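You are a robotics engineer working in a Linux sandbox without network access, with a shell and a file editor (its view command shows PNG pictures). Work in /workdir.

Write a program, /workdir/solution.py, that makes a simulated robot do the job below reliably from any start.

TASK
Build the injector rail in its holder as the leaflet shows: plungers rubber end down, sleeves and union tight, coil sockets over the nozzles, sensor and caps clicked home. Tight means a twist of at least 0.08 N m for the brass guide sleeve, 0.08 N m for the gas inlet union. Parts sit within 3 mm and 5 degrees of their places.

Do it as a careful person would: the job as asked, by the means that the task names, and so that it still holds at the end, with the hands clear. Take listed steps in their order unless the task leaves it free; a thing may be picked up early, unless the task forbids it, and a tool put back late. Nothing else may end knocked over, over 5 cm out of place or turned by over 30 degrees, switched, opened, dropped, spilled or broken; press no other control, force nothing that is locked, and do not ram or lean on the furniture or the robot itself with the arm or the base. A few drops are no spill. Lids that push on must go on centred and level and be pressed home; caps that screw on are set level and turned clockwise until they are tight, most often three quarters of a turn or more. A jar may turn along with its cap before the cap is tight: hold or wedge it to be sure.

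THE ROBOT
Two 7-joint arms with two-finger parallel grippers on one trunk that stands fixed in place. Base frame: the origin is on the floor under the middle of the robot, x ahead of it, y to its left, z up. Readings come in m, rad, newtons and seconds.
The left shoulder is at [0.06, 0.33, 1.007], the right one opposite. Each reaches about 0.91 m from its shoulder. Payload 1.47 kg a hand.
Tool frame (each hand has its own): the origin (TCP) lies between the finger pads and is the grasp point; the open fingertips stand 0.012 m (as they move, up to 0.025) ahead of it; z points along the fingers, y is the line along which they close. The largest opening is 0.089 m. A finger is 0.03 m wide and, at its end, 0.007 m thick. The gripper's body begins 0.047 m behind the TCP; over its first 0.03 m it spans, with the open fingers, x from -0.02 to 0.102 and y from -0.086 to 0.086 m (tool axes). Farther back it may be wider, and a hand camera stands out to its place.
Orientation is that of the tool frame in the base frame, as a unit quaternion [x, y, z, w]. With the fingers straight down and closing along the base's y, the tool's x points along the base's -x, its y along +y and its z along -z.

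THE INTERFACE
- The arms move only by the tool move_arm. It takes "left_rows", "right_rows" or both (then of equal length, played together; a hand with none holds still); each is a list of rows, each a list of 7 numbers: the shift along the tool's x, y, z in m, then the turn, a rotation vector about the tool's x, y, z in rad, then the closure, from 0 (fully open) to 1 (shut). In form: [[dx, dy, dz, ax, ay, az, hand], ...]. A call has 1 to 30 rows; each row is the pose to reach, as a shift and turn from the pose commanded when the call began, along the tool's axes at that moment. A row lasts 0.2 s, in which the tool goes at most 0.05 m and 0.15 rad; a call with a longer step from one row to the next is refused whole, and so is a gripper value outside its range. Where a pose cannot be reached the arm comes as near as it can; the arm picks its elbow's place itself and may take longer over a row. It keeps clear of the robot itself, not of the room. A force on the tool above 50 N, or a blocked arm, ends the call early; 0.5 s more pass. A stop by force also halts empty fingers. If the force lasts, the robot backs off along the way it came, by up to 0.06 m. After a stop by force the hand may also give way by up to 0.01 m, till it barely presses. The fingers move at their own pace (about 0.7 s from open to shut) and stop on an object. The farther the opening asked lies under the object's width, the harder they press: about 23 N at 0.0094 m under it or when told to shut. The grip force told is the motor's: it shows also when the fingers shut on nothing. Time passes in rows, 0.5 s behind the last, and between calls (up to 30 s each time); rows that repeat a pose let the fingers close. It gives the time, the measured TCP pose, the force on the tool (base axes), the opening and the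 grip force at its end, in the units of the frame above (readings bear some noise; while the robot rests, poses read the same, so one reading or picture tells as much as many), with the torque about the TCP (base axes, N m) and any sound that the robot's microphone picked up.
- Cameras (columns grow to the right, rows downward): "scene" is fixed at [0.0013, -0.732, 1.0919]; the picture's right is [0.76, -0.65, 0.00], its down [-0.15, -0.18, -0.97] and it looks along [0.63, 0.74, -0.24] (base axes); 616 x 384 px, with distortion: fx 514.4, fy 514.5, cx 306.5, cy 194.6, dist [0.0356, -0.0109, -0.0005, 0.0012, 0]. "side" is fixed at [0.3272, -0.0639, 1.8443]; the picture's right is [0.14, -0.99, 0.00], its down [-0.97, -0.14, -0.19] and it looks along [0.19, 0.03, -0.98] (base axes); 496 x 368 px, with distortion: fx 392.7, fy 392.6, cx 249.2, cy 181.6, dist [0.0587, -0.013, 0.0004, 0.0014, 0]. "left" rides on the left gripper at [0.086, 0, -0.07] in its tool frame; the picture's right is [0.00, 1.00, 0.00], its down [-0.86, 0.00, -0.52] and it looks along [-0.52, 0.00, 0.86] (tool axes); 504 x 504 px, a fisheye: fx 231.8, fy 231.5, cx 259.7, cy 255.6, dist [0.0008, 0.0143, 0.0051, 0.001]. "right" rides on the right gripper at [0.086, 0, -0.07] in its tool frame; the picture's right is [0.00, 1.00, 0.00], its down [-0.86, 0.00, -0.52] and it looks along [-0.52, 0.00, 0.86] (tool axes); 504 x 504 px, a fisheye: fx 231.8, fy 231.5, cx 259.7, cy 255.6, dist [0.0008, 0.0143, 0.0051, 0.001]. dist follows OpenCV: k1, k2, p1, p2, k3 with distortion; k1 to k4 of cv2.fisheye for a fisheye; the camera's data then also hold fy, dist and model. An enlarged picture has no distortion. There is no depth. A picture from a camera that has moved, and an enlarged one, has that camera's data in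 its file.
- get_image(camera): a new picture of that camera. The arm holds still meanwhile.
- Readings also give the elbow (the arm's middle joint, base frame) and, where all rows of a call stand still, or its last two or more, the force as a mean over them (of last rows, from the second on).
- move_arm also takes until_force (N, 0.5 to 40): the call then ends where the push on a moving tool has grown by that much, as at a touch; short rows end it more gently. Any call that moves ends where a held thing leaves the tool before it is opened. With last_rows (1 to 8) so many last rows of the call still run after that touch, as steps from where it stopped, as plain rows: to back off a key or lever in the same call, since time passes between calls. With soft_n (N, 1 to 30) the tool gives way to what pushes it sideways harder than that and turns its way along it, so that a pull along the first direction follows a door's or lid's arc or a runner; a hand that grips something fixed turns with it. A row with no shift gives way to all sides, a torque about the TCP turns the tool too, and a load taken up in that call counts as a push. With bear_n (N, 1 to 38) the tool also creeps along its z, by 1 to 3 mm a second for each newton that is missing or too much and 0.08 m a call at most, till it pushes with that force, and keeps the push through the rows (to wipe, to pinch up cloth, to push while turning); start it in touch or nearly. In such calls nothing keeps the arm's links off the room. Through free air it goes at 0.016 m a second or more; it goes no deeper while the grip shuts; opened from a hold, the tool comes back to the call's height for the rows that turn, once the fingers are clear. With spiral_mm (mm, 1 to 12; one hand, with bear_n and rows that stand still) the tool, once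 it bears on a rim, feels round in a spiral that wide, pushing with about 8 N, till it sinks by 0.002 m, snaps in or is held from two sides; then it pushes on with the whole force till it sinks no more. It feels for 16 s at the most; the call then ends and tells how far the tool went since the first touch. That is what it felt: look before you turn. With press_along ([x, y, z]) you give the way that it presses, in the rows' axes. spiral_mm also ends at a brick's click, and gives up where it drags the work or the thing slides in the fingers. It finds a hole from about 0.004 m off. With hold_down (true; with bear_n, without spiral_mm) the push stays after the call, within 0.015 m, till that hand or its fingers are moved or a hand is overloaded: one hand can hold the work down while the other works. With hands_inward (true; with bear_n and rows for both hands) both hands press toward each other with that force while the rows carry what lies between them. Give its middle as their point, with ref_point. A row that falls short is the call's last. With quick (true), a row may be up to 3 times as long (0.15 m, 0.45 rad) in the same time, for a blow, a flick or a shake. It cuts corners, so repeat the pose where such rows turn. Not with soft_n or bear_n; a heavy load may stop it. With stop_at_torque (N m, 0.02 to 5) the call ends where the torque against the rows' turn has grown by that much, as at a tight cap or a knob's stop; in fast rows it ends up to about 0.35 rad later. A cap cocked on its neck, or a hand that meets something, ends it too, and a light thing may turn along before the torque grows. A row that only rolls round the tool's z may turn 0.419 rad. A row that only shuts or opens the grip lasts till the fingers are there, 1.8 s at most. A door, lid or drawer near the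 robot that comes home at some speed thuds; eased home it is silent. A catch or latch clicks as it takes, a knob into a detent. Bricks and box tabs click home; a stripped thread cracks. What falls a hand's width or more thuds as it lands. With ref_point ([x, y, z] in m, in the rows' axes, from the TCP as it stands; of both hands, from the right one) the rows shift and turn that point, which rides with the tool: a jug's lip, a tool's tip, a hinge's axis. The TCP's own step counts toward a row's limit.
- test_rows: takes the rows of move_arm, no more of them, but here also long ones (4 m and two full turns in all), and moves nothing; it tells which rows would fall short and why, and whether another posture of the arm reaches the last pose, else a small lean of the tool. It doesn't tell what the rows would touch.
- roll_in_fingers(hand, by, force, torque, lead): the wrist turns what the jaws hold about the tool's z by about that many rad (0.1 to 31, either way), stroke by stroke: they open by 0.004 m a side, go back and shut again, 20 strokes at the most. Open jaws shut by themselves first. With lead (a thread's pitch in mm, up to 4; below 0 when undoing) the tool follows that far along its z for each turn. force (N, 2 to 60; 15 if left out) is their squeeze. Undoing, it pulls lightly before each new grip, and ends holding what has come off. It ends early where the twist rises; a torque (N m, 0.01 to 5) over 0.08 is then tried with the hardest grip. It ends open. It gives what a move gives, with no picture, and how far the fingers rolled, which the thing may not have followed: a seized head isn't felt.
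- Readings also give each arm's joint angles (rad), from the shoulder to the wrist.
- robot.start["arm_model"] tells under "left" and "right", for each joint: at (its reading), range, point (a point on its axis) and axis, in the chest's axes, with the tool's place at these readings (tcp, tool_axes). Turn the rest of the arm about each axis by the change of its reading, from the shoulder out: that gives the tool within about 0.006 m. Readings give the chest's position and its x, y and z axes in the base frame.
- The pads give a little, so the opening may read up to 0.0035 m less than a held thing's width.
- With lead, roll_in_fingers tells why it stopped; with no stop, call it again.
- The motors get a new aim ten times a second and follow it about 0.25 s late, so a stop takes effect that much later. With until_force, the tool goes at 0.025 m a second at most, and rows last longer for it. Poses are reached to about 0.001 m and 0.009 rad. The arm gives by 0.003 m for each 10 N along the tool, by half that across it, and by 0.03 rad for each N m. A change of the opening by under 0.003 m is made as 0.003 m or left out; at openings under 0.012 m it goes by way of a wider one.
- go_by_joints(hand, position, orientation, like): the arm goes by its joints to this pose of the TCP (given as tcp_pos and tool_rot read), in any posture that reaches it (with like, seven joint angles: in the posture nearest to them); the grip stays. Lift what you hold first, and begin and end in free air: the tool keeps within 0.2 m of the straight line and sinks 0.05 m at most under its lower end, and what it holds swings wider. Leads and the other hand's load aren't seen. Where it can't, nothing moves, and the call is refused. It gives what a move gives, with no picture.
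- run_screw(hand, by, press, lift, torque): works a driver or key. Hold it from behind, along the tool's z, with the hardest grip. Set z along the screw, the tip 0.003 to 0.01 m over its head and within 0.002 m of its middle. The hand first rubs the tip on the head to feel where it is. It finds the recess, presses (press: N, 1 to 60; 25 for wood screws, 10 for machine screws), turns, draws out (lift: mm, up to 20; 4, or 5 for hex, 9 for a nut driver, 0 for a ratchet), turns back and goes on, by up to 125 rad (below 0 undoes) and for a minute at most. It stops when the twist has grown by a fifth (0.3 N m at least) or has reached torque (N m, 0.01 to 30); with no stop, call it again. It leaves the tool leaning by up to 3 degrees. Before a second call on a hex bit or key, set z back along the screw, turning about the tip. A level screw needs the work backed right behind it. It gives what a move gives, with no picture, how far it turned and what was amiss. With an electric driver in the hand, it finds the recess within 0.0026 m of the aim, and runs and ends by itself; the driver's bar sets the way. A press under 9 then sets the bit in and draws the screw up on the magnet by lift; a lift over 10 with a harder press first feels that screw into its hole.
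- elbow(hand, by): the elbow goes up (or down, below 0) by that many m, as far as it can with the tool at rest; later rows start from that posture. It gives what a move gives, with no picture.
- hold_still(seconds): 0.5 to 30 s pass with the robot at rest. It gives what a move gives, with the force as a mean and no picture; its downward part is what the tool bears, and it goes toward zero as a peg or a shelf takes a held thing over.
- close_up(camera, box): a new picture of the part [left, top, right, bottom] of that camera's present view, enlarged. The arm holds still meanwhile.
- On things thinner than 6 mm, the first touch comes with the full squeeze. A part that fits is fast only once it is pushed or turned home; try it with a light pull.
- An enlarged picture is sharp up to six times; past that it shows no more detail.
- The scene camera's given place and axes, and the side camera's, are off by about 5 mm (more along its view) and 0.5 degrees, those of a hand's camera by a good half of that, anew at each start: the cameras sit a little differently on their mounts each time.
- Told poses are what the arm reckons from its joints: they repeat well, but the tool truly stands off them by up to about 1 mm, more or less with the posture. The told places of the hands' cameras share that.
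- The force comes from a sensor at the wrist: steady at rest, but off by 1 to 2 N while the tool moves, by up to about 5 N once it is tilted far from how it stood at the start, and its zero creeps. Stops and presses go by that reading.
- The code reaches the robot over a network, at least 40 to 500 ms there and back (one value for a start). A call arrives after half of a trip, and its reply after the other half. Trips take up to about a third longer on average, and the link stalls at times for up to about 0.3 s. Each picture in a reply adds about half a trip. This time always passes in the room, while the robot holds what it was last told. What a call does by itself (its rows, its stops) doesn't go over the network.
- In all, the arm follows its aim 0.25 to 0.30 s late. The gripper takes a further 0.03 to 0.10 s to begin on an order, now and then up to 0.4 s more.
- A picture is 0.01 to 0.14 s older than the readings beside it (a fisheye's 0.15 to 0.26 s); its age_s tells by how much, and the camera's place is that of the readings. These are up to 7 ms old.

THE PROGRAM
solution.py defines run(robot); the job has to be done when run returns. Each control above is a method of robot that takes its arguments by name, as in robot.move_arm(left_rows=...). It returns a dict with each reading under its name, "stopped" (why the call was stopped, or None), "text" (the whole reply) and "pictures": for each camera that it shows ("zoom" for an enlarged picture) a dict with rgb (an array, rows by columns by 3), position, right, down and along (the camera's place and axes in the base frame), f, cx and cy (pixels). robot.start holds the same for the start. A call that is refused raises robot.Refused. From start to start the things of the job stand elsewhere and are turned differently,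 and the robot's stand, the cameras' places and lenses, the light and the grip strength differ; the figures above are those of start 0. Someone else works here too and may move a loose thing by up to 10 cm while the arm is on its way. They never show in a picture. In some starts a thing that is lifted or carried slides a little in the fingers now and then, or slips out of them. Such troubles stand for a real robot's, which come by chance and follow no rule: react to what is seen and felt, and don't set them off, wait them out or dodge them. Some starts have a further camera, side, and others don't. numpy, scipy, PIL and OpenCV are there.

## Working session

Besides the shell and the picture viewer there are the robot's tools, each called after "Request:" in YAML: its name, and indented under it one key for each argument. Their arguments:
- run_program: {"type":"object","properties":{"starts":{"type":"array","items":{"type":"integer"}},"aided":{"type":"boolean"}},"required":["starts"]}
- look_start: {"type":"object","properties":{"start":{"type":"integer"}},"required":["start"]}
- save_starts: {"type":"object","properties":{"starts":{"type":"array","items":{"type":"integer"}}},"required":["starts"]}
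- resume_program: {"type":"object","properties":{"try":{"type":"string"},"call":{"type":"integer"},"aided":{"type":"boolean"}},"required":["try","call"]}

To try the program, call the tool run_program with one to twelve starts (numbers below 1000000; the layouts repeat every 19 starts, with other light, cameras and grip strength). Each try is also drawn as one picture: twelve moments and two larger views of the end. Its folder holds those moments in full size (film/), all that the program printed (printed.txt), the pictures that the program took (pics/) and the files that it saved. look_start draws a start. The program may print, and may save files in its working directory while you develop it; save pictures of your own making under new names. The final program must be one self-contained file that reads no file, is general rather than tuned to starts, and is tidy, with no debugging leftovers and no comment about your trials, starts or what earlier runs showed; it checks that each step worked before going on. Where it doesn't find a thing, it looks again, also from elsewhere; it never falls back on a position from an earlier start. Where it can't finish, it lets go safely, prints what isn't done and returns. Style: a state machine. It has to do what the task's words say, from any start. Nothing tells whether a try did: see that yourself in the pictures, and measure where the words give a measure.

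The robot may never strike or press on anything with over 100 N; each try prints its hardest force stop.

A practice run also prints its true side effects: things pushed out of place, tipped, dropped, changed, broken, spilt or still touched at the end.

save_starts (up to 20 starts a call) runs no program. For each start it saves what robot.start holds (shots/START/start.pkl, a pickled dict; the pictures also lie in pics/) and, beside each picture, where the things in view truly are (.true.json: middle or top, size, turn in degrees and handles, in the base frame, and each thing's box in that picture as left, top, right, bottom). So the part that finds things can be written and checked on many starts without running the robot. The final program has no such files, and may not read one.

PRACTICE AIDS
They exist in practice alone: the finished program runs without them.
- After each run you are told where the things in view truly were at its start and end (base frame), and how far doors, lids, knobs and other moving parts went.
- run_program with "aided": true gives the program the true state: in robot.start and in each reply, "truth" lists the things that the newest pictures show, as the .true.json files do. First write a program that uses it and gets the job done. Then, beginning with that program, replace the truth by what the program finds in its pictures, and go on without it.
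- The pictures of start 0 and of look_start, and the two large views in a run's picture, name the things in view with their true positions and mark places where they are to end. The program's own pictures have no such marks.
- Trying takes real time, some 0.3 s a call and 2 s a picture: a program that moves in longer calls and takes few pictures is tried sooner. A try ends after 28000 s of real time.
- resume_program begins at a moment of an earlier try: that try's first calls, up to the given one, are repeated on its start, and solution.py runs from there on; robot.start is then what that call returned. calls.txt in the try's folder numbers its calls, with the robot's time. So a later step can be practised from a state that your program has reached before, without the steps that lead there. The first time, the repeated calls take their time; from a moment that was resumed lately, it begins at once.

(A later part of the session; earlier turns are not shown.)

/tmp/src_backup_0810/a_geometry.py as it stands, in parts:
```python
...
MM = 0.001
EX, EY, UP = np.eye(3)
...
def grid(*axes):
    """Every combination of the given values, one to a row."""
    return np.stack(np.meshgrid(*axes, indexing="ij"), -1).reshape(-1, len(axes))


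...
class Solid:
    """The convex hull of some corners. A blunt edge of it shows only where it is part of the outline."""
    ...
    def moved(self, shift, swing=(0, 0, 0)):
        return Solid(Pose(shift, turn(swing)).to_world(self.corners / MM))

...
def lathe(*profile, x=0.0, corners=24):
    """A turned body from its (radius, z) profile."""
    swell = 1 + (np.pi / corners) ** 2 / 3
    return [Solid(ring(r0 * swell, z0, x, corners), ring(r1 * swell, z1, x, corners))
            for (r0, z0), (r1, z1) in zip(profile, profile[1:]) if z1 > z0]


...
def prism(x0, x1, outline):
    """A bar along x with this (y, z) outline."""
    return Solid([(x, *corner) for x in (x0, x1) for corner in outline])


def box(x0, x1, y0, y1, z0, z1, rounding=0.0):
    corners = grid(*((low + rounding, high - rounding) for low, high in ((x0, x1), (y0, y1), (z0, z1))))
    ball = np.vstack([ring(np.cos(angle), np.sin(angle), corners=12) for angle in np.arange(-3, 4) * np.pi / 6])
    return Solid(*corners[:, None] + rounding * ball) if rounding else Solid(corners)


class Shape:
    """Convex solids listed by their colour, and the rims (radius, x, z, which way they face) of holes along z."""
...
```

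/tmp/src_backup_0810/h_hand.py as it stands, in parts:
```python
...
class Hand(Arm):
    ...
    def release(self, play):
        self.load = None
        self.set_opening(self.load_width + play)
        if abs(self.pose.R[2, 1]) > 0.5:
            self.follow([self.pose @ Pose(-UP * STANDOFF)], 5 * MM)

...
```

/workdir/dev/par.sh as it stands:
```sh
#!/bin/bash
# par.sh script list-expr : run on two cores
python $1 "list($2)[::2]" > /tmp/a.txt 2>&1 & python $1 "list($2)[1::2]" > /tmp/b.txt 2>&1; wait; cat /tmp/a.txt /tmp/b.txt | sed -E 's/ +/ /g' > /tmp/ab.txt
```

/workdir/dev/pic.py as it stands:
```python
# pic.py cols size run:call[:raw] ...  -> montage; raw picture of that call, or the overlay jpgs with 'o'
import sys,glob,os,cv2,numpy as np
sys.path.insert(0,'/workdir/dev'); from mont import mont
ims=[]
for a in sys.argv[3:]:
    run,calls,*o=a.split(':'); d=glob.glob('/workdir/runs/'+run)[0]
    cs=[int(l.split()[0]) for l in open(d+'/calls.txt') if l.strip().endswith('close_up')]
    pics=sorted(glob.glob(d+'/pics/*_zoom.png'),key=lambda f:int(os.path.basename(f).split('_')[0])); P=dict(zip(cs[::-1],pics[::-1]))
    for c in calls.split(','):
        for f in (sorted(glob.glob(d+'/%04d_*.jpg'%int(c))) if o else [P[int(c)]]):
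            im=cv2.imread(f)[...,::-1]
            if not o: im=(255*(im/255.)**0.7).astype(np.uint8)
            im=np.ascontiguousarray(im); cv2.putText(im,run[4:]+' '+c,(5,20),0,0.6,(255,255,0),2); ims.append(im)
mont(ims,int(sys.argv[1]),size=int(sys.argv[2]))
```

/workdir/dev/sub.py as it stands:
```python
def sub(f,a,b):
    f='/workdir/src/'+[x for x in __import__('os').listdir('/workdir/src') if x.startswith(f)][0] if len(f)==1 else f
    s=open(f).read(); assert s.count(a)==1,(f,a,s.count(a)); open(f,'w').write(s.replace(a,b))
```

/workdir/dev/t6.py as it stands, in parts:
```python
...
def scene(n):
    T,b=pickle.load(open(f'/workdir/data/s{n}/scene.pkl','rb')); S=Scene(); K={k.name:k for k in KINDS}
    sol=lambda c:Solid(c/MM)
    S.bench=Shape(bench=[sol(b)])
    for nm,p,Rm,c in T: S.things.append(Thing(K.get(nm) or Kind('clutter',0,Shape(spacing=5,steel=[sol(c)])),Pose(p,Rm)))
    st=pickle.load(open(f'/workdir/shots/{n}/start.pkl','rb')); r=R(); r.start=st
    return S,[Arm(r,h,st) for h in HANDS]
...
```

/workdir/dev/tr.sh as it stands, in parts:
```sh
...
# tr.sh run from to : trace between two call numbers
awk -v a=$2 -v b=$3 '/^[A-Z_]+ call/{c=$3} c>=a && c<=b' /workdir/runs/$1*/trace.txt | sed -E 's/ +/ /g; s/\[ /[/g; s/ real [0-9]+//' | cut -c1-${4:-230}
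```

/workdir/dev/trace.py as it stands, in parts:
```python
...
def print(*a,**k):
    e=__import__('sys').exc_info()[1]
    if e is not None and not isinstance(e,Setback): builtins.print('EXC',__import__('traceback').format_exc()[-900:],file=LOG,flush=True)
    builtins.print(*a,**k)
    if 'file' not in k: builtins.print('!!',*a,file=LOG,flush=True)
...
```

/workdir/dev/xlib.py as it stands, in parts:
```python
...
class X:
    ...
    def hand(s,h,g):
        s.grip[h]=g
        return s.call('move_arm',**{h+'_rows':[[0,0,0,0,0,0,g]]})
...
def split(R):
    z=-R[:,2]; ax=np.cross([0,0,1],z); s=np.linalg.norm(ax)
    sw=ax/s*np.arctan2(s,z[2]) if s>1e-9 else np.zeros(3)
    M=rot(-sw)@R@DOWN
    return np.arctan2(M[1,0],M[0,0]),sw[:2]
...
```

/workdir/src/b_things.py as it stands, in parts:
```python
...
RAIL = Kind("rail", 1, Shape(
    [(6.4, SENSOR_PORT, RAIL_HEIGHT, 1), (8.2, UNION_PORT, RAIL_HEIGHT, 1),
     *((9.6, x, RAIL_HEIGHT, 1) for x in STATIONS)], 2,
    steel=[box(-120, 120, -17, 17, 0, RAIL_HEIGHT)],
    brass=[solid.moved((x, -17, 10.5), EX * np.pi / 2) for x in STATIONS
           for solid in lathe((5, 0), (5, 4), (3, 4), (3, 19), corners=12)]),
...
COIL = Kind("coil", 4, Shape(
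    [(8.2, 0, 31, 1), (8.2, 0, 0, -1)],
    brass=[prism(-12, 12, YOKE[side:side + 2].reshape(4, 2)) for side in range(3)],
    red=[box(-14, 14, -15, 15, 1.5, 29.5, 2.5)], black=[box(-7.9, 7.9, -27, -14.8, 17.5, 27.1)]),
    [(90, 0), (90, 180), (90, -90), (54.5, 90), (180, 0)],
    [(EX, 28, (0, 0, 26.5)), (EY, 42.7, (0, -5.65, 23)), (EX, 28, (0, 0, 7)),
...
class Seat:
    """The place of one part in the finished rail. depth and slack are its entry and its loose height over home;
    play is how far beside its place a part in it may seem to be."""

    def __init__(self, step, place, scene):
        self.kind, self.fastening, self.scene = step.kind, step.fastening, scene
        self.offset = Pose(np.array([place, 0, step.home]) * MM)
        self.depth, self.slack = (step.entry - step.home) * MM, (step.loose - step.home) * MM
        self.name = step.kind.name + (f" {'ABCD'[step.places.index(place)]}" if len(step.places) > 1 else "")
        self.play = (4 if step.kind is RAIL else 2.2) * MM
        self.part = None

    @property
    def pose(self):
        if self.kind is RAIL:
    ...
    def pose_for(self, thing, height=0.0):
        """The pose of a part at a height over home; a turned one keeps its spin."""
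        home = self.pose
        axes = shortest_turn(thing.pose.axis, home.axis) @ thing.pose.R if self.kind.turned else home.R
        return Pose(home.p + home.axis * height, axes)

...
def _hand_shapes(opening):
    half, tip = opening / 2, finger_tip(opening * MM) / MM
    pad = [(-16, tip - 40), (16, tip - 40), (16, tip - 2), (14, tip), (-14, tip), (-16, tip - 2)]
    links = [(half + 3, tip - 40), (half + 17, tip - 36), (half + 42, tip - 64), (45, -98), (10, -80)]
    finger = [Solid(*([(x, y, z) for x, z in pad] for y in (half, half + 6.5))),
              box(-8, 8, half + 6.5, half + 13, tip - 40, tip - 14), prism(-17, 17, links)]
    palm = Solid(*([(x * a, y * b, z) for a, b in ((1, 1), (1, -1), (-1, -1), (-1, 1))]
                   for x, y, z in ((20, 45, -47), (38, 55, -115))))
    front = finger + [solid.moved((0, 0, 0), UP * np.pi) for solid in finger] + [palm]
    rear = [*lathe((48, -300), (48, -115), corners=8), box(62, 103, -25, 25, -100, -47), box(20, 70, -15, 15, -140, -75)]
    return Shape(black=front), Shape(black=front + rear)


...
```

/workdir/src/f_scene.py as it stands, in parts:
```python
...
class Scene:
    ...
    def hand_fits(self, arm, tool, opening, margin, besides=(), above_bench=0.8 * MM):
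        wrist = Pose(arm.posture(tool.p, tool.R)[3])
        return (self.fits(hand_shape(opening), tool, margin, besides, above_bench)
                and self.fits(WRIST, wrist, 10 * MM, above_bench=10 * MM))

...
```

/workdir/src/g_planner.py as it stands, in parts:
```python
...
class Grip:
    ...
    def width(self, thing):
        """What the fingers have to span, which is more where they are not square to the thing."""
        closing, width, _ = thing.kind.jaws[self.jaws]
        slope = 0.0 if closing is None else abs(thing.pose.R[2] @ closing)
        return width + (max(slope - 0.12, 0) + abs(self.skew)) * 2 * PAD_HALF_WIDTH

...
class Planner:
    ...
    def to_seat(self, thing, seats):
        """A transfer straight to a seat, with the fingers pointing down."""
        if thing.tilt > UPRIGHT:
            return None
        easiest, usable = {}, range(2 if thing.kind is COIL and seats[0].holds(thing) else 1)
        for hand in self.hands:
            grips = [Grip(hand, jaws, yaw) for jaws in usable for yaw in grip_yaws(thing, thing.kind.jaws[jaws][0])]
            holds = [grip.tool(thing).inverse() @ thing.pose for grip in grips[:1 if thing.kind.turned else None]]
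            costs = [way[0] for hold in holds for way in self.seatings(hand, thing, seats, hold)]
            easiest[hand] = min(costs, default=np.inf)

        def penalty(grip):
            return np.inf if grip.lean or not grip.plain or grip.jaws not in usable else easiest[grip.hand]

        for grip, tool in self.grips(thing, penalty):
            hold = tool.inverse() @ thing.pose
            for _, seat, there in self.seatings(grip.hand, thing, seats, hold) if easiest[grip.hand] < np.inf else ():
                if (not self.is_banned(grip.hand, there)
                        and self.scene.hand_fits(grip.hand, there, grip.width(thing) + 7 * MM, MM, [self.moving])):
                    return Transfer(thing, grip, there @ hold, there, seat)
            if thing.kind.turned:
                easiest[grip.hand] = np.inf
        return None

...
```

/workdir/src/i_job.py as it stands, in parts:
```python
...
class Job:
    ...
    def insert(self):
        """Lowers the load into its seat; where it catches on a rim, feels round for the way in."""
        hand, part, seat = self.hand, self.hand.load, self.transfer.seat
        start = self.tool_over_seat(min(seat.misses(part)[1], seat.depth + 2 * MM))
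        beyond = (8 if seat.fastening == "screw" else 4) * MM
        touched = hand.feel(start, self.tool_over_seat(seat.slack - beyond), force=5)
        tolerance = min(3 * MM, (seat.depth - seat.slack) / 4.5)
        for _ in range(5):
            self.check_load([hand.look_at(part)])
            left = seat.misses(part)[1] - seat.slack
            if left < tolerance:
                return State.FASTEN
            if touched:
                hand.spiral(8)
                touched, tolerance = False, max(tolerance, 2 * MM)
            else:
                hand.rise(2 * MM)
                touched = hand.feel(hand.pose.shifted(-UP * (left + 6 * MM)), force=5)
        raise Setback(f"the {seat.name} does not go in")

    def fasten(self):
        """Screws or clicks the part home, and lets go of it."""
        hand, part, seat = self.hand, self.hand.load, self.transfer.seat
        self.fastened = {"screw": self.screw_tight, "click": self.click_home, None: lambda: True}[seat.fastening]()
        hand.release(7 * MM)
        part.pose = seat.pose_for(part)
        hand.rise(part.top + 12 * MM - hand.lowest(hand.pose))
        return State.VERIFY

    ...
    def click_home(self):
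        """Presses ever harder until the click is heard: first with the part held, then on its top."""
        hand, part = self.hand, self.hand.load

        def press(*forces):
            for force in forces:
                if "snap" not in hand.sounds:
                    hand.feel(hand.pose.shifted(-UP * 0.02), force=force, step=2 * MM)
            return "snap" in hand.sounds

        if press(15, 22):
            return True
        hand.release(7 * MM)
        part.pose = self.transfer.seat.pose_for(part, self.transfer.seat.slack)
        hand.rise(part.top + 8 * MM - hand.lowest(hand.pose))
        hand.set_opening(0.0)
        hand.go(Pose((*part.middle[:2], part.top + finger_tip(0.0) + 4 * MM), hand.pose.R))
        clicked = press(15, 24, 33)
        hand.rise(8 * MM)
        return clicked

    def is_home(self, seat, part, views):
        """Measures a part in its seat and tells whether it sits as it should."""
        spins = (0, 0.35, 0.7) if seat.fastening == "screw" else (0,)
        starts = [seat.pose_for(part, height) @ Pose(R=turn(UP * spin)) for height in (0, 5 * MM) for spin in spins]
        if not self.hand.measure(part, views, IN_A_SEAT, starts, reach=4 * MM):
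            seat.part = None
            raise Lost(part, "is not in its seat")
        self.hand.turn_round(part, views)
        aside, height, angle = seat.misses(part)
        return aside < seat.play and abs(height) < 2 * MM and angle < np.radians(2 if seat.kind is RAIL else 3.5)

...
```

View /workdir/pics/t.png

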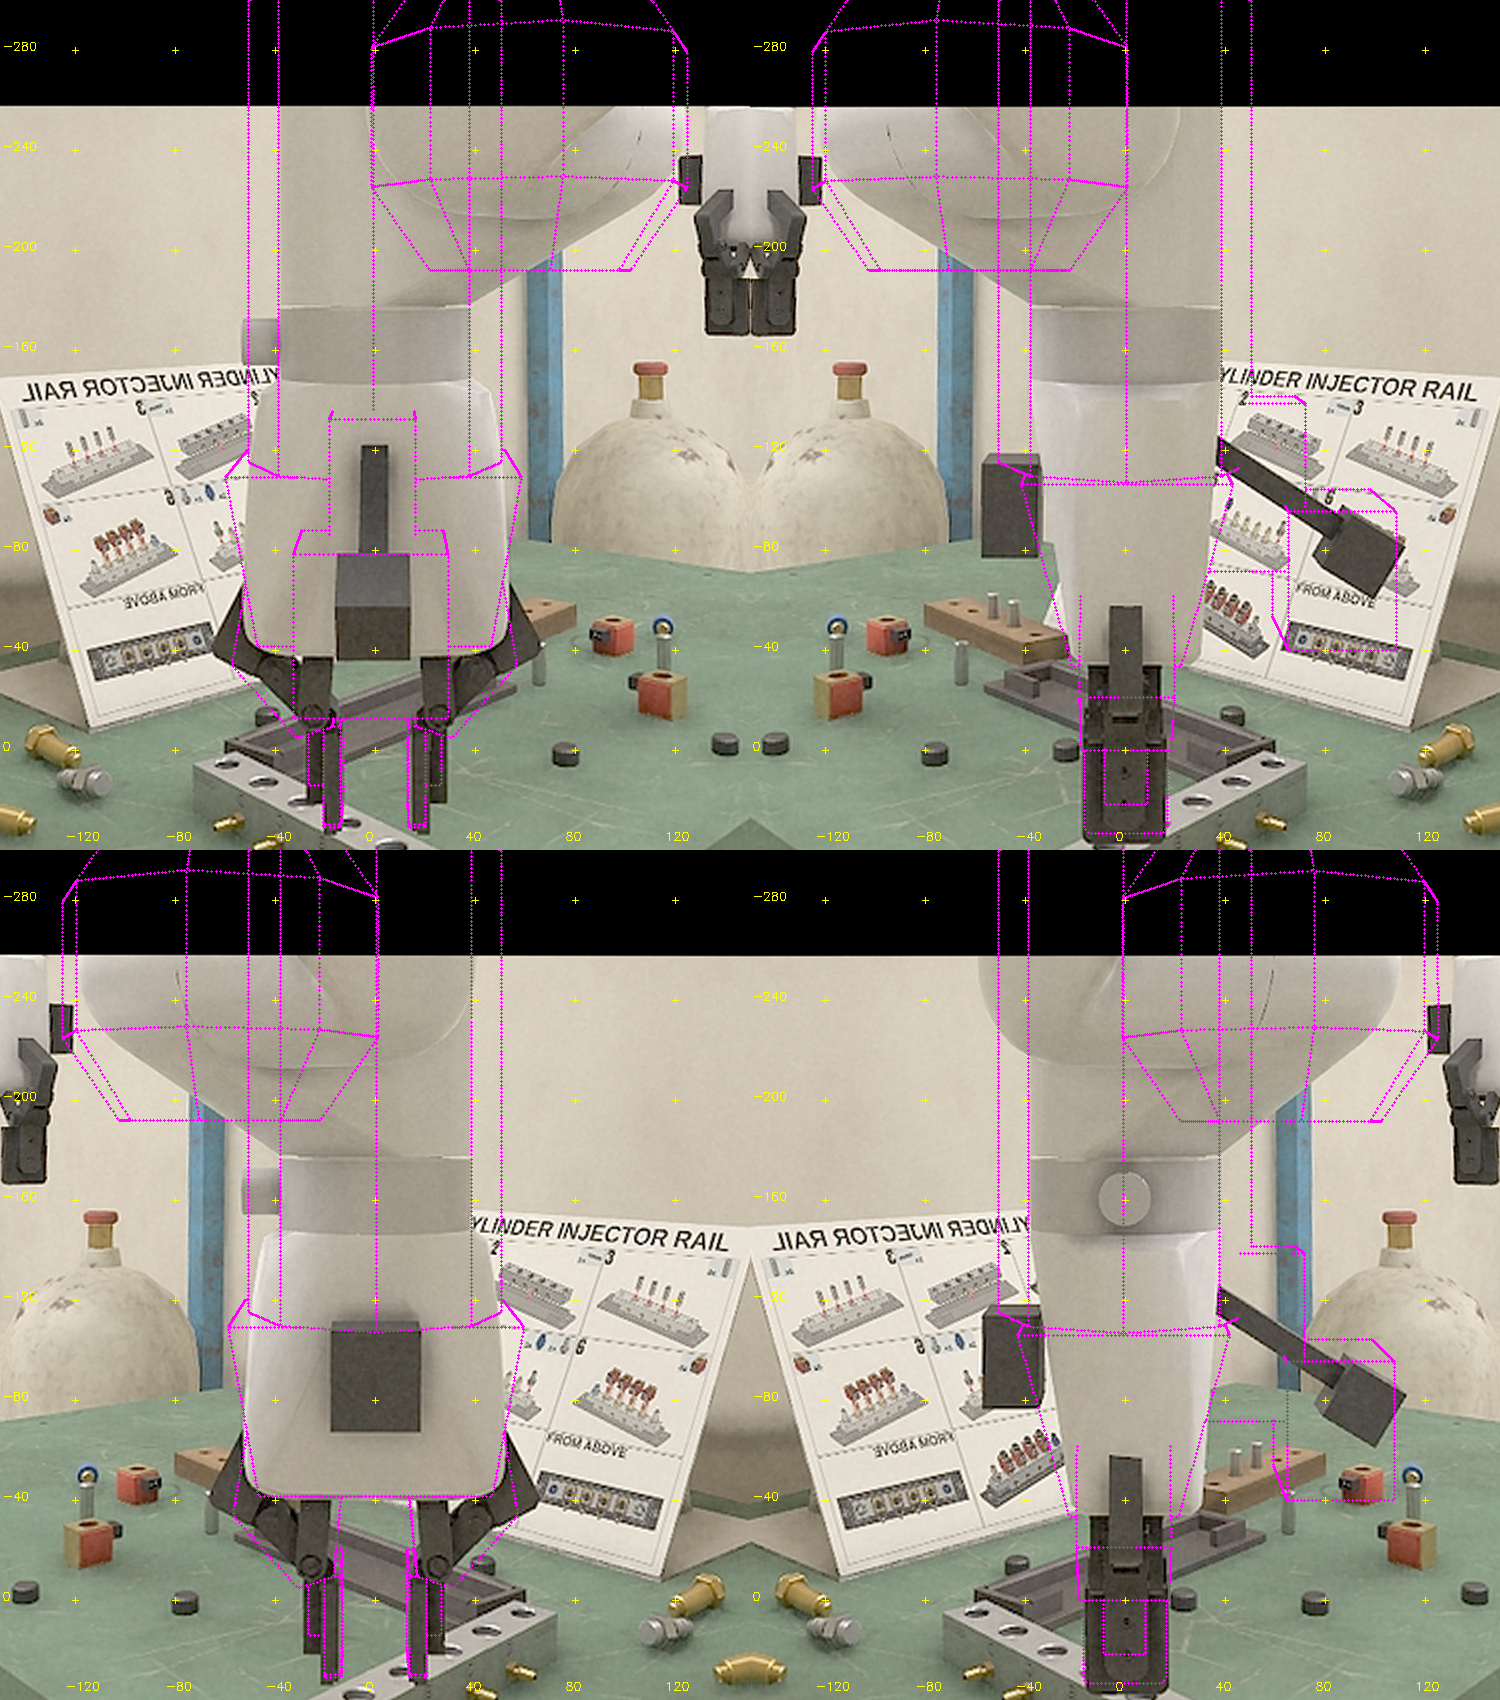

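```bash
cd /workdir && cat > /tmp/e.py <<'E'
exec(open('dev/sub.py').read())
s=open('src/b_things.py').read()
a=s.index('    pad = [(-16, tip - 40)'); b=s.index('    return Shape(black=front), Shape')
s=s[:a]+'''    root, knee, knee_depth = tip - 42, 54.5 + 0.8 * half, tip - 62 - 0.36 * half
    pad = [(-16, root), (16, root), (16, tip - 2), (14, tip), (-14, tip), (-16, tip - 2)]
    rib = [(half + 6, root), (half + 13.5, root), (half + 13.5, tip - 12), (half + 11, tip - 9.5), (half + 6, tip - 9.5)]
    finger = [Solid(*([(x, y, z) for x, z in pad] for y in (half, half + 6.8))), prism(-8, 8, rib),
              prism(-16, 16, [(half + 2, root), (half + 14, root), (half + 15, root - 8), (24, -77), (9, -77)]),
              prism(-8, 8, [(half + 14, root), (knee, knee_depth), (knee, knee_depth - 8), (45, -95), (20, -77)])]
    palm = Solid(*(grid(across, (-along, along), [z])
                   for across, along, z in (((-20, 24), 45, -47), ((-25, 30), 52, -55), ((-37, 37), 53, -125))))
    front = finger + [solid.moved((0, 0, 0), UP * np.pi) for solid in finger] + [palm]
    rear = [*lathe((50, -300), (50, -120), corners=8), box(-56.5, -30, -17, 17, -121, -82),
            box(70, 112, -17, 17, -102, -60), box(20, 80, -10, 10, -130, -80)]
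'''+s[b:]
open('src/b_things.py','w').write(s)
sub('b','''    """The place of one part in the finished rail. depth and slack are its entry and its loose height over home;
    play is how far beside its place a part in it may seem to be."""''','''    """The place of one part in the finished rail. depth and slack are its entry and its loose height over home;
    play is how far beside its place a part in it may seem to be, and room is how far the fingers can open there."""''')
sub('b','''        self.part = None

    @property
    def pose(self):''','''        self.room = (4 if step.kind is COIL else 7) * MM
        self.part = None

    @property
    def pose(self):''')
sub('g','''self.scene.hand_fits(grip.hand, there, grip.width(thing) + 7 * MM, MM, [self.moving])''','''self.scene.hand_fits(grip.hand, there, grip.width(thing) + seat.room, 0.0, [self.moving])''')
sub('i','''        hand.release(7 * MM)
        part.pose = seat.pose_for(part)''','''        hand.release(seat.room)
        part.pose = seat.pose_for(part)''')
sub('i','''        hand, part = self.hand, self.hand.load

        def press''','''        hand, part, seat = self.hand, self.hand.load, self.transfer.seat

        def press''')
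sub('i','''        hand.release(7 * MM)
        part.pose = self.transfer.seat.pose_for(part, self.transfer.seat.slack)''','''        hand.release(seat.room)
        part.pose = seat.pose_for(part, seat.slack)''')
sub('i','''np.radians(2 if seat.kind is RAIL else 3.5)''','''np.radians(2 if seat.kind is RAIL else 3.2)''')
E
python /tmp/e.py; python dev/t17.py "0,3,5,6" "(-4.6,3.9,0)" && echo ok
```

```text
ok
```

View /workdir/pics/t.png

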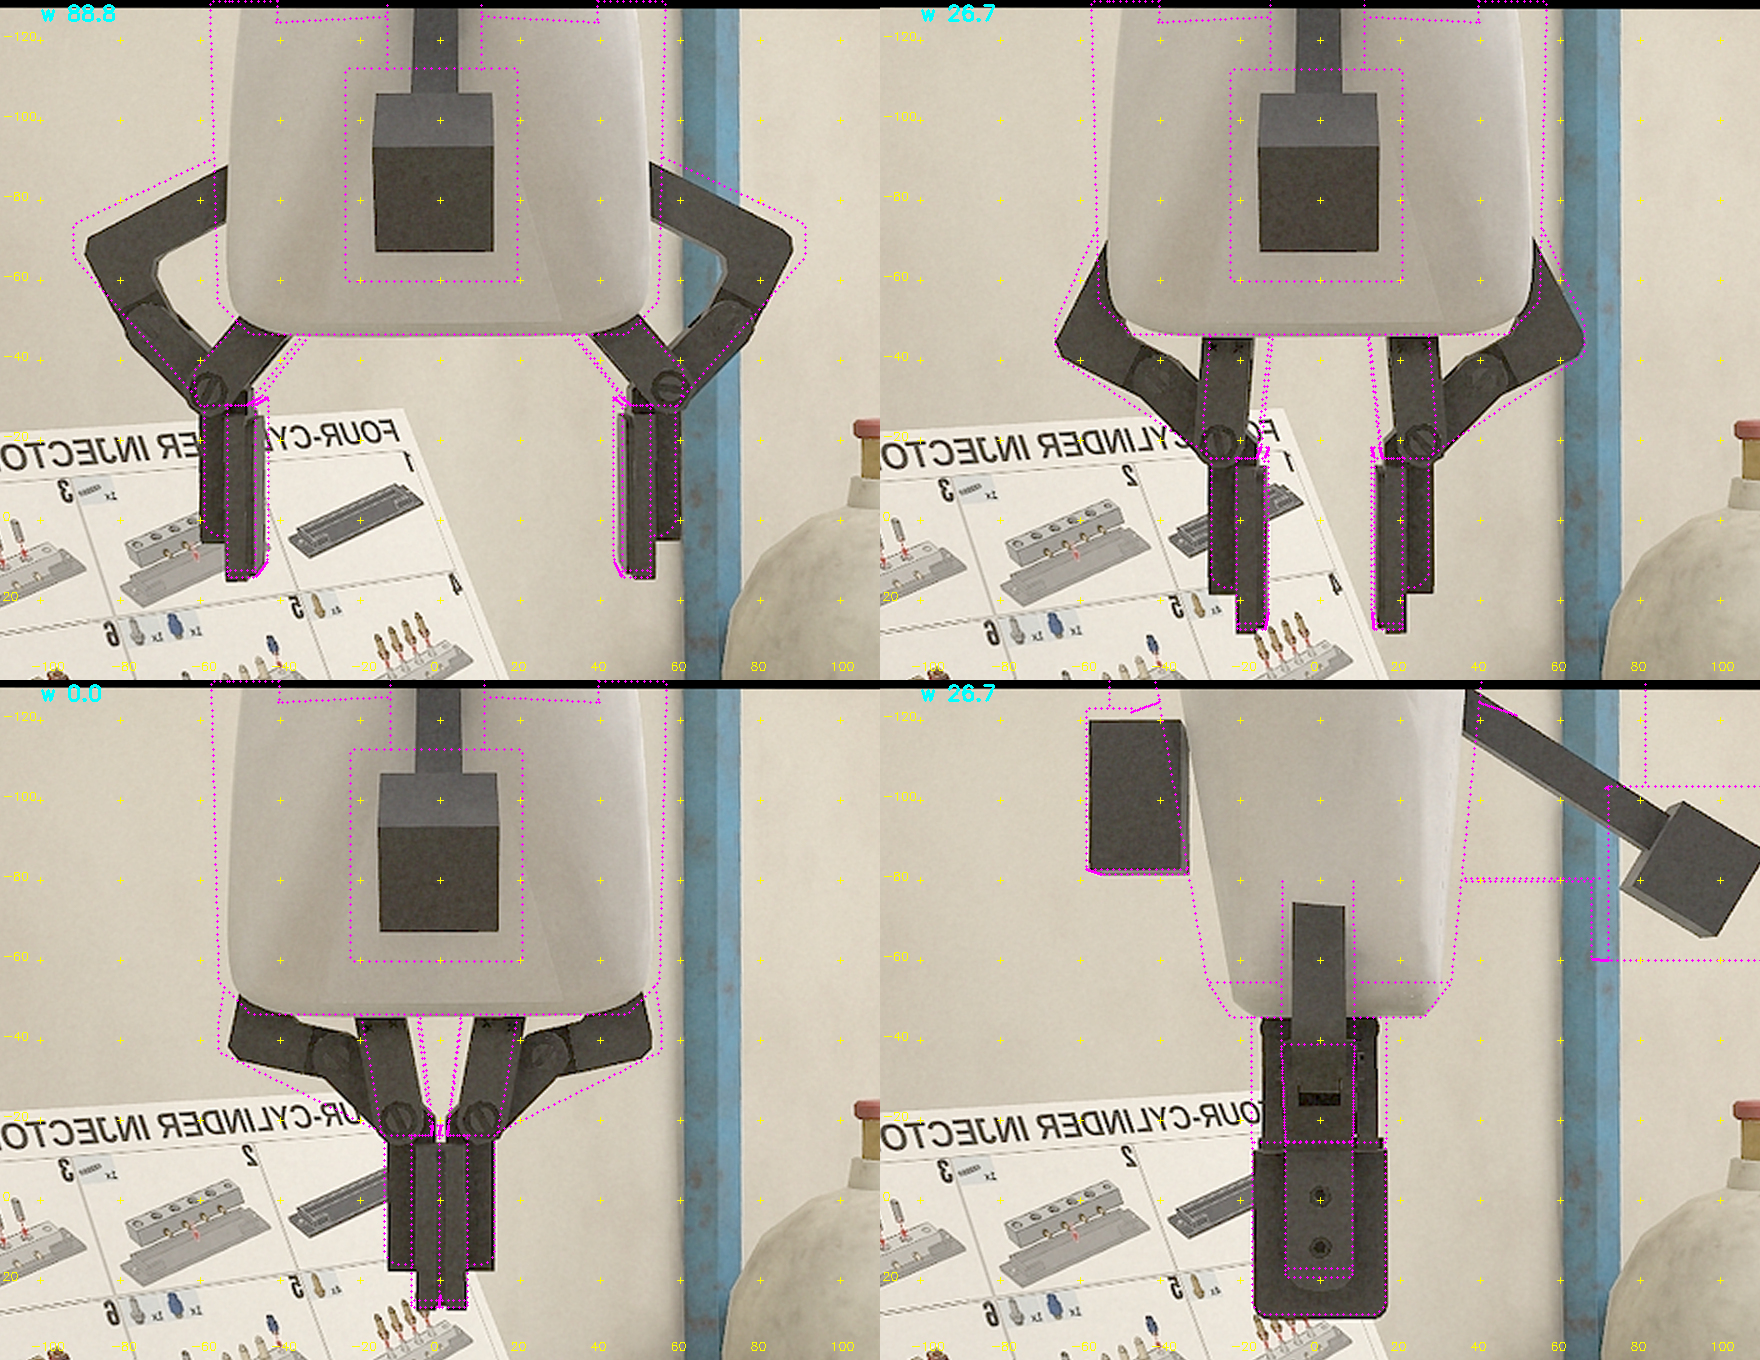

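```bash
cd /workdir && cp /tmp/ab.txt /tmp/t6_before.txt; time timeout 570 dev/par.sh dev/t6.py "range(19)"; sort -n /tmp/ab.txt | sed -E 's/ t[0-9]+ / /' > /tmp/new.txt; sort -n /tmp/t6_before.txt | sed -E 's/ t[0-9]+ / /' > /tmp/old.txt; git diff --no-index --word-diff=plain -U0 /tmp/old.txt /tmp/new.txt | grep -oE "^[0-9]+ |\[-[^]]*-\]|\{\+[^}]*\+\}" | tr '\n' ' '; grep -c FAIL /tmp/ab.txt
```

```text
0
real	1m43.228s
user	3m3.070s
sys	0m0.226s
bash: git: command not found
```

```bash
cd /workdir && python - <<'E'
import difflib
for a,b in zip(open('/tmp/old.txt'),open('/tmp/new.txt')):
    A,B=a.split(),b.split(); print(A[0],'relays',a.count('('),b.count('('),'tight',a.count('!'),b.count('!'),'odd',[w for w in B if w.startswith('[') or 'o' in w and ':' not in w])
E
cat dev/t16.py
```

```text
0 relays 9 9 tight 0 0 odd ['o450)']
1 relays 15 15 tight 0 0 odd []
2 relays 10 10 tight 0 0 odd []
3 relays 15 15 tight 0 0 odd []
4 relays 16 16 tight 0 0 odd ['[coi]r(0,0,0)']
5 relays 10 10 tight 1 1 odd []
6 relays 7 7 tight 0 0 odd ['[plu]l(0,0,0)']
7 relays 9 9 tight 0 0 odd []
8 relays 13 13 tight 0 0 odd ['o-450)']
9 relays 8 8 tight 0 0 odd ['o-750)']
10 relays 9 9 tight 0 0 odd []
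11 relays 14 14 tight 0 0 odd ['[cap]l(0,50,50)']
12 relays 8 8 tight 0 0 odd []
13 relays 9 9 tight 0 0 odd ['o-750)']
14 relays 9 8 tight 0 0 odd []
15 relays 9 9 tight 0 0 odd []
16 relays 16 15 tight 0 0 odd []
17 relays 8 9 tight 0 0 odd []
18 relays 9 9 tight 0 0 odd []
# random displacement planner test
exec(open('/workdir/dev/t6.py').read().split("if __name__")[0])
def trial(seed):
    g=np.random.default_rng(seed); n=seed%19; S,arms=scene(n); P=Planner(S,arms)
    k=g.choice([1,1,2,2,3,4,5,6,6]); step=STEPS[k]
    for s in S.seats:
        if STEPS.index(next(t for t in STEPS if t.kind is s.kind))<k:
            p=next(t for t in S.loose() if t.kind is s.kind); p.pose=s.pose; s.part=p
    parts=[t for t in S.loose() if t.kind is step.kind]; part=parts[g.integers(len(parts))]
    seats=[s for s in S.seats if s.kind is step.kind]; seat=seats[g.integers(len(seats))]
    for s,p in zip([s for s in seats if s is not seat],[p for p in parts if p is not part]): p.pose=s.pose; s.part=p
    S.things.remove(part); home=part.middle; want=g.choice(['holder','holder','holder','block','leaflet','part'])
    hit=lambda: next(S.blockers(part.shape,part.pose,0.3*MM),None) or next((t for t in S.things if t.kind in(HOLDER,BLOCK,LEAFLET) and t.shape.distance(t.pose.to_local(part.pose.to_world(part.shape.cloud[::3]))).min()<0.3*MM),None)
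    for _ in range(3000):
        spot=np.r_[g.uniform(0.4,0.85),g.uniform(-0.35,0.35),0]; rests=step.kind.rests
        rest=rests[1] if step.kind.turned and (step.kind is not CAP or g.random()<0.5) else rests[g.integers(len(rests))]
        T=[t for t in S.things if t.kind.name==want or want=='part' and t.kind in SMALL_PARTS and t in S.loose()] or S.all(HOLDER); T=T[g.integers(len(T))]
        if T.shape.distance(T.pose.to_local(spot[None]+UP*0.004))[0]>0.06: continue
        yaw=heading(T.pose.R[:,0])+g.integers(4)*np.pi/2+g.normal(0,0.05) if g.random()<0.7 else g.uniform(0,6.3)
        part.pose=Pose(spot,turn(UP*yaw))@rest
        if hit() or S.overlaps(part): continue
        d=level(yaw+np.pi/2)
        for i in range(60):
            part.pose=part.pose.shifted(d*MM); h=hit()
            if h: part.pose=part.pose.shifted(-d*0.7*MM); break
        if h and (h is T or T.kind is HOLDER and h.kind is RAIL) and S.bench.distance(part.middle[None])[0]<-0.02 and (T.kind is not LEAFLET or T.pose.to_local(part.middle)[1]<0): break
    pickle.dump((n,k,part.pose.p,part.pose.R),open('/tmp/hard%d.pkl'%seed,'wb'))
    S.things.append(part); p0=part.middle; tilt=round(np.degrees(part.tilt)); t0=time.time(); o=''; ax=part.pose.axis
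    for a in arms: setpose(a,Pose((0.3,0.52*a.side,0.32),tool_axes(1.3*a.side)))
    gap=min((t.shape.distance(t.pose.to_local(part.pose.to_world(part.shape.cloud))).min(),t.kind.name) for t in S.things if t is not part)
    ok=False
    for it in range(7):
        tr=P.next_transfer([seat])
        if not tr: break
        gr=tr.grip; tr.thing.pose=tr.goal if tr.seat else Thing(tr.thing.kind,tr.goal).settled().pose
        o+=' '+('['+tr.thing.kind.name[:3]+']' if tr.thing is not part else '')+gr.hand.hand[0]+'(%d,%d)'%(gr.jaws,round(np.degrees(gr.lean)))
        if tr.seat: ok=True; break
    print('ok  ' if ok else 'FAIL',seed,'L%d'%n,step.kind.name,p0,'tilt',tilt,'hd %d'%np.degrees(heading(ax)),'reach %.2f'%min(np.linalg.norm(p0-a.shoulder) for a in arms),'gap %.0f %s'%(gap[0]/MM,gap[1]),'H',S.all(HOLDER)[0].pose.to_local(p0)[:2].round(3)/MM,'t%.0f'%(time.time()-t0),o,flush=True)
if __name__=='__main__':
  for s in eval(sys.argv[1]): trial(s)
```

```bash
cd /workdir && grep -B9 -A3 "in the way under a coil" runs/031_start48/trace.txt | sed -E 's/ +/ /g; s/\[ /[/g; s/ real [0-9]+//' | cut -c1-200 | head -70; echo; grep "^!!" runs/031_start56/trace.txt runs/031_start41/trace.txt | cut -d: -f2- | uniq -c
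```

```text
PLAN call 781 t 2011
APPROACH call 781 t 2011 coil [0.42 0.02 0.01] tilt 180 left jaws 0 lean -35 open 42.0 -> [0.49 0.03 0.03]
 measure coil share 0.58 n 1 first 0.58 d [-0.6 -0.3 -0.08] [-0.02 -0.01 -0.04]
GRASP call 785 t 2032
 measure coil share 0.62 n 1 first 0.62 d [3.97 0.68 -3.34] [-0.21 0. -0.29]
PUT_DOWN call 789 t 2040
 measure coil load share 0.71 n 12 first 0.70 d [1.92 -0.29 -1.5 ] [0.02 3.51 -0.18]
 793 move_arm {'until_force': 4} TOUCH w28.1 [-1.2 -0.8 1.2] 
 794 move_arm {'until_force': 6} TOUCH w28.1 [-0.8 -0.4 1.7] 
!! put_down: something is in the way under a coil
RECOVER call 794 t 2051
PUT_DOWN call 796 t 2058
 measure coil load share 0.72 n 1 first 0.72 d [0.52 -0.22 -0.19] [0.02 0.22 -0.14]
 800 move_arm {'until_force': 4} TOUCH w28.1 [-0.7 -0.8 1.5] 
 801 move_arm {'until_force': 6} TOUCH w28.1 [-0.8 -0.8 1.3] 
!! put_down: something is in the way under a coil
RECOVER call 801 t 2066
PUT_DOWN call 803 t 2073
 measure coil load share 0.71 n 12 first 0.71 d [0.28 0.24 0.23] [0.15 1.05 0.03]
 807 move_arm {'until_force': 4} TOUCH w28.1 [-1.1 -0.9 1.7] 
 808 move_arm {'until_force': 6} TOUCH w28.1 [-0.9 -0.8 2. ] 
!! put_down: something is in the way under a coil
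RECOVER call 808 t 2082
PUT_DOWN call 810 t 2089
 812 move_arm {} stopped in row 8 (left hand): the held thing left the tool; the commanded pose is now the measured one w0.0 [-1.1 -0.4 1.1] 

      1 !! align: a plunger was dropped on purpose
      1 !! approach: a sleeve is not where it was
      2 !! align: a sleeve was dropped on purpose
      1 !! put_down: a sleeve did not stay as it was set down
      1 !! align: a sleeve was dropped on purpose
      1 !! align: a coil was dropped on purpose
      1 !! approach: a coil is not where it was
      1 !! align: a coil was dropped on purpose
      1 !! dev stop
      1 !! real 1360 s, cpu 281 s
      1 !! align: a rail was dropped on purpose
      1 !! put_down: a rail did not stay as it was set down
      3 !! align: a rail was dropped on purpose
      1 !! put_down: a rail slipped out of the fingers
      1 !! align: a rail was dropped on purpose
      2 !! align: a plunger was dropped on purpose
      1 !! dev stop
      1 !! real 882 s, cpu 172 s
```

```bash
cd /workdir && grep -B14 "APPROACH call 781" runs/031_start48/trace.txt | sed -E 's/ +/ /g; s/\[ /[/g; s/ real [0-9]+//' | cut -c1-160; ls runs/031_start48 | grep -E "^07[7-9]" | tr '\n' ' '; python dev/pic.py 3 480 031_start48:785,787,792:o 031_start48:785,787,792 && echo ok
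```

```text
 found [('coil', array([0.57, 0.46, 0.01]), 180)] doubts 
PLAN call 758 t 1960
APPROACH call 758 t 1960 coil [0.57 0.46 0.01] tilt 180 left jaws 0 lean -35 open 42.0 -> [0.5 0.05 0.03]
 measure coil share 0.60 n 1 first 0.60 d [-0.16 0.1 0.01] [0.21 -0.03 0.3 ]
GRASP call 761 t 1973
 measure coil share 0.64 n 1 first 0.64 d [-0.22 0.12 -0.11] [-0.05 -0.01 -0.09]
PUT_DOWN call 765 t 1981
 767 move_arm {} stopped in row 13 (left hand): the held thing left the tool; the commanded pose is now the measured one w0.0 [-0.3 -0.7 0.9] 
!! put_down: a coil slipped out of the fingers
RECOVER call 767 t 1985
SEARCH call 769 t 1989
 anyhow 0.49 [0.42 0.02 0.01] 180
 found [('coil', array([0.42, 0.02, 0.01]), 180)] doubts 
PLAN call 781 t 2011
APPROACH call 781 t 2011 coil [0.42 0.02 0.01] tilt 180 left jaws 0 lean -35 open 42.0 -> [0.49 0.03 0.03]
0781_search_198.jpg 0781_search_199.jpg 0781_search_200.jpg 0785_approach_coil_201.jpg 0787_grasp_coil_202.jpg 0792_put_down_coil_203.jpg 0799_put_down_coil_204.jpg ok
```

View /workdir/pics/t.png

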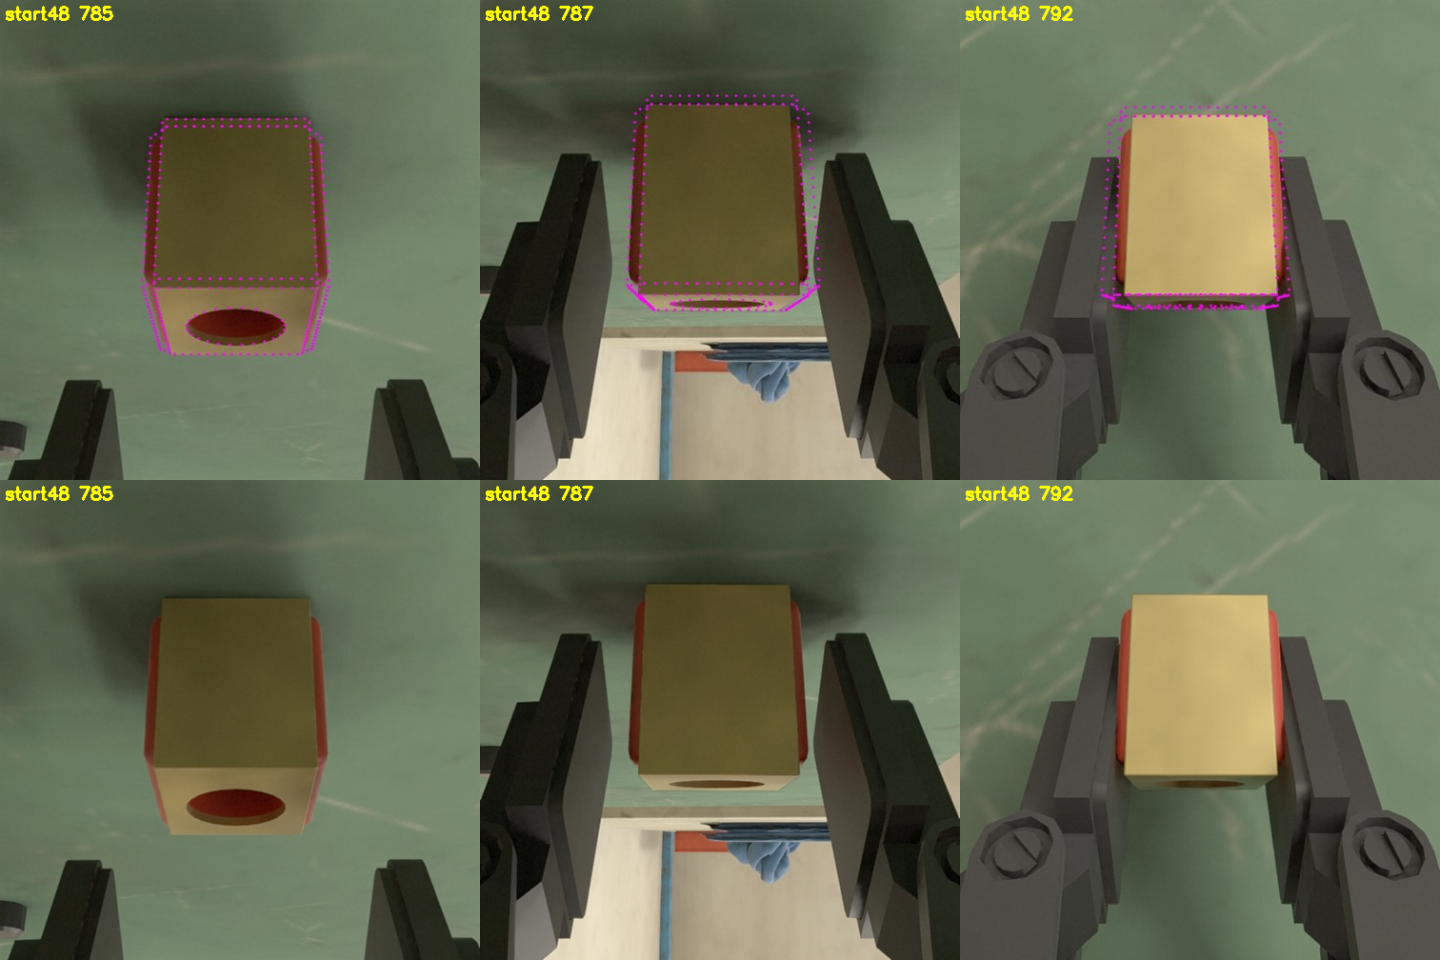

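```bash
cd /workdir && tail -62 runs/031_start56/trace.txt | sed -E 's/ +/ /g; s/\[ /[/g; s/ real [0-9]+//; s/array//g' | cut -c1-170 | uniq -c | head -64; grep -h "" runs/031_start56/printed.txt | tail -3; ls runs/031_start56 | grep -v jpg | tail -12
```

```text
      1  measure union share 0.71 n 6 first 0.71 d [-0.06 0.26 0.56] [0.18 0.98 -3.4 ]
      1 PLAN call 625 t 1591
      1 APPROACH call 625 t 1591 coil [0.57 -0.18 0.02] tilt 0 right jaws 0 lean 0 open 42.0 -> coil D
      1  measure coil share 0.70 n 1 first 0.70 d [-0.32 -0.47 0.2 ] [-0.01 0.06 0.37]
      1 GRASP call 628 t 1597
      1  measure coil share 0.69 n 1 first 0.69 d [-0.11 0.24 -0.03] [-0.01 -0. -0.03]
      1 ALIGN call 632 t 1604
      1  CHAOS at [44.13 -18.79 50.38]
      1 !! align: a coil was dropped on purpose
      1 RECOVER call 634 t 1609
      1 SEARCH call 636 t 1612
      1  found in seat [('coil', ([0.64, 0.11, 0.08]), 15)]
      1  found [] doubts 
      1 PLAN call 645 t 1627
      1 APPROACH call 645 t 1627 coil [0.64 0.11 0.08] tilt 15 right jaws 0 lean 20 open 42.0 -> [0.44 0.08 0. ]
      1  measure coil share 0.26 n 1 first 0.26 d [0. 0. 0.] [0. 0. 0.]
      1 !! approach: a coil is not where it was
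      1 RECOVER call 648 t 1636
      1 SEARCH call 650 t 1640
      1  found [] doubts []
      1  found [] doubts [([0.51, -0.16, 0.02]), ([0.51, -0.17, 0.01])]
      1  found [('coil', ([0.52, -0.16, 0.02]), 90)] doubts 
      1 PLAN call 686 t 1773
      1 APPROACH call 686 t 1773 coil [0.54 -0.33 0.02] tilt 0 right jaws 0 lean 0 open 42.0 -> coil D
      1  measure coil share 0.74 n 1 first 0.74 d [-0.75 0.05 0.21] [-0. 0.08 0.11]
      1 GRASP call 692 t 1794
      1  measure coil share 0.73 n 1 first 0.73 d [-0.12 0.02 0.1 ] [-0. 0.07 0.02]
      1 ALIGN call 696 t 1802
      1  CHAOS at [9.64 -3.11 53.96]
      1 !! align: a coil was dropped on purpose
      1 RECOVER call 699 t 1810
      1  700 move_arm {} heard: thud w40.4 [0. 0. 0.4] 
      1 SEARCH call 701 t 1814
      1  forgot [('cap', ([0.55, -0.04, 0.01]))]
      1  anyhow 0.42 [0.51 -0.01 0.01] 91
      1  found [('coil', ([0.51, -0.01, 0.01]), 90)] doubts [([0.51, -0.01, 0.01]), ([0.51, -0.01, 0.01])]
      3  found [] doubts []
      1  anyhow 0.21 [0.62 -0.09 0.01] 15
      1  found [] doubts [([0.62, -0.09, 0.01]), ([0.62, -0.09, 0.02])]
      1  anyhow 0.13 [0.61 -0.09 0.01] 18
      1  found [] doubts [([0.61, -0.09, 0.01]), ([0.61, -0.09, 0. ])]
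      4  found [] doubts []
      1  anyhow 0.21 [0.62 -0.09 0.02] 82
      1  found [] doubts [([0.62, -0.09, 0.02]), ([0.62, -0.09, 0.02])]
      2  found [] doubts []
      1  anyhow 0.06 [0.65 0.19 0.01] 40
      8  found [] doubts []
      1 !! dev stop
      1 !! s, cpu 281 s
align: a coil was dropped on purpose
dev stop
real 1360 s, cpu 281 s
ck696.pkl
ck699.pkl
ck701.pkl
ck81.pkl
ck89.pkl
ck99.pkl
film
film.png
pics
printed.txt
solution.py
trace.txt
```

```bash
cd /workdir && grep close_up runs/031_start56/calls.txt | awk '$1>700 && $1<775{printf "%s,",$1}'; echo; python dev/pic.py 3 480 031_start56:$(grep close_up runs/031_start56/calls.txt | awk '$1>700{print $1}' | sed -n '1,3p;16,18p' | paste -sd,) && echo ok
```

```text
704,707,710,714,717,720,724,727,730,734,737,740,744,747,750,754,757,760,764,767,770,774,
ok
```

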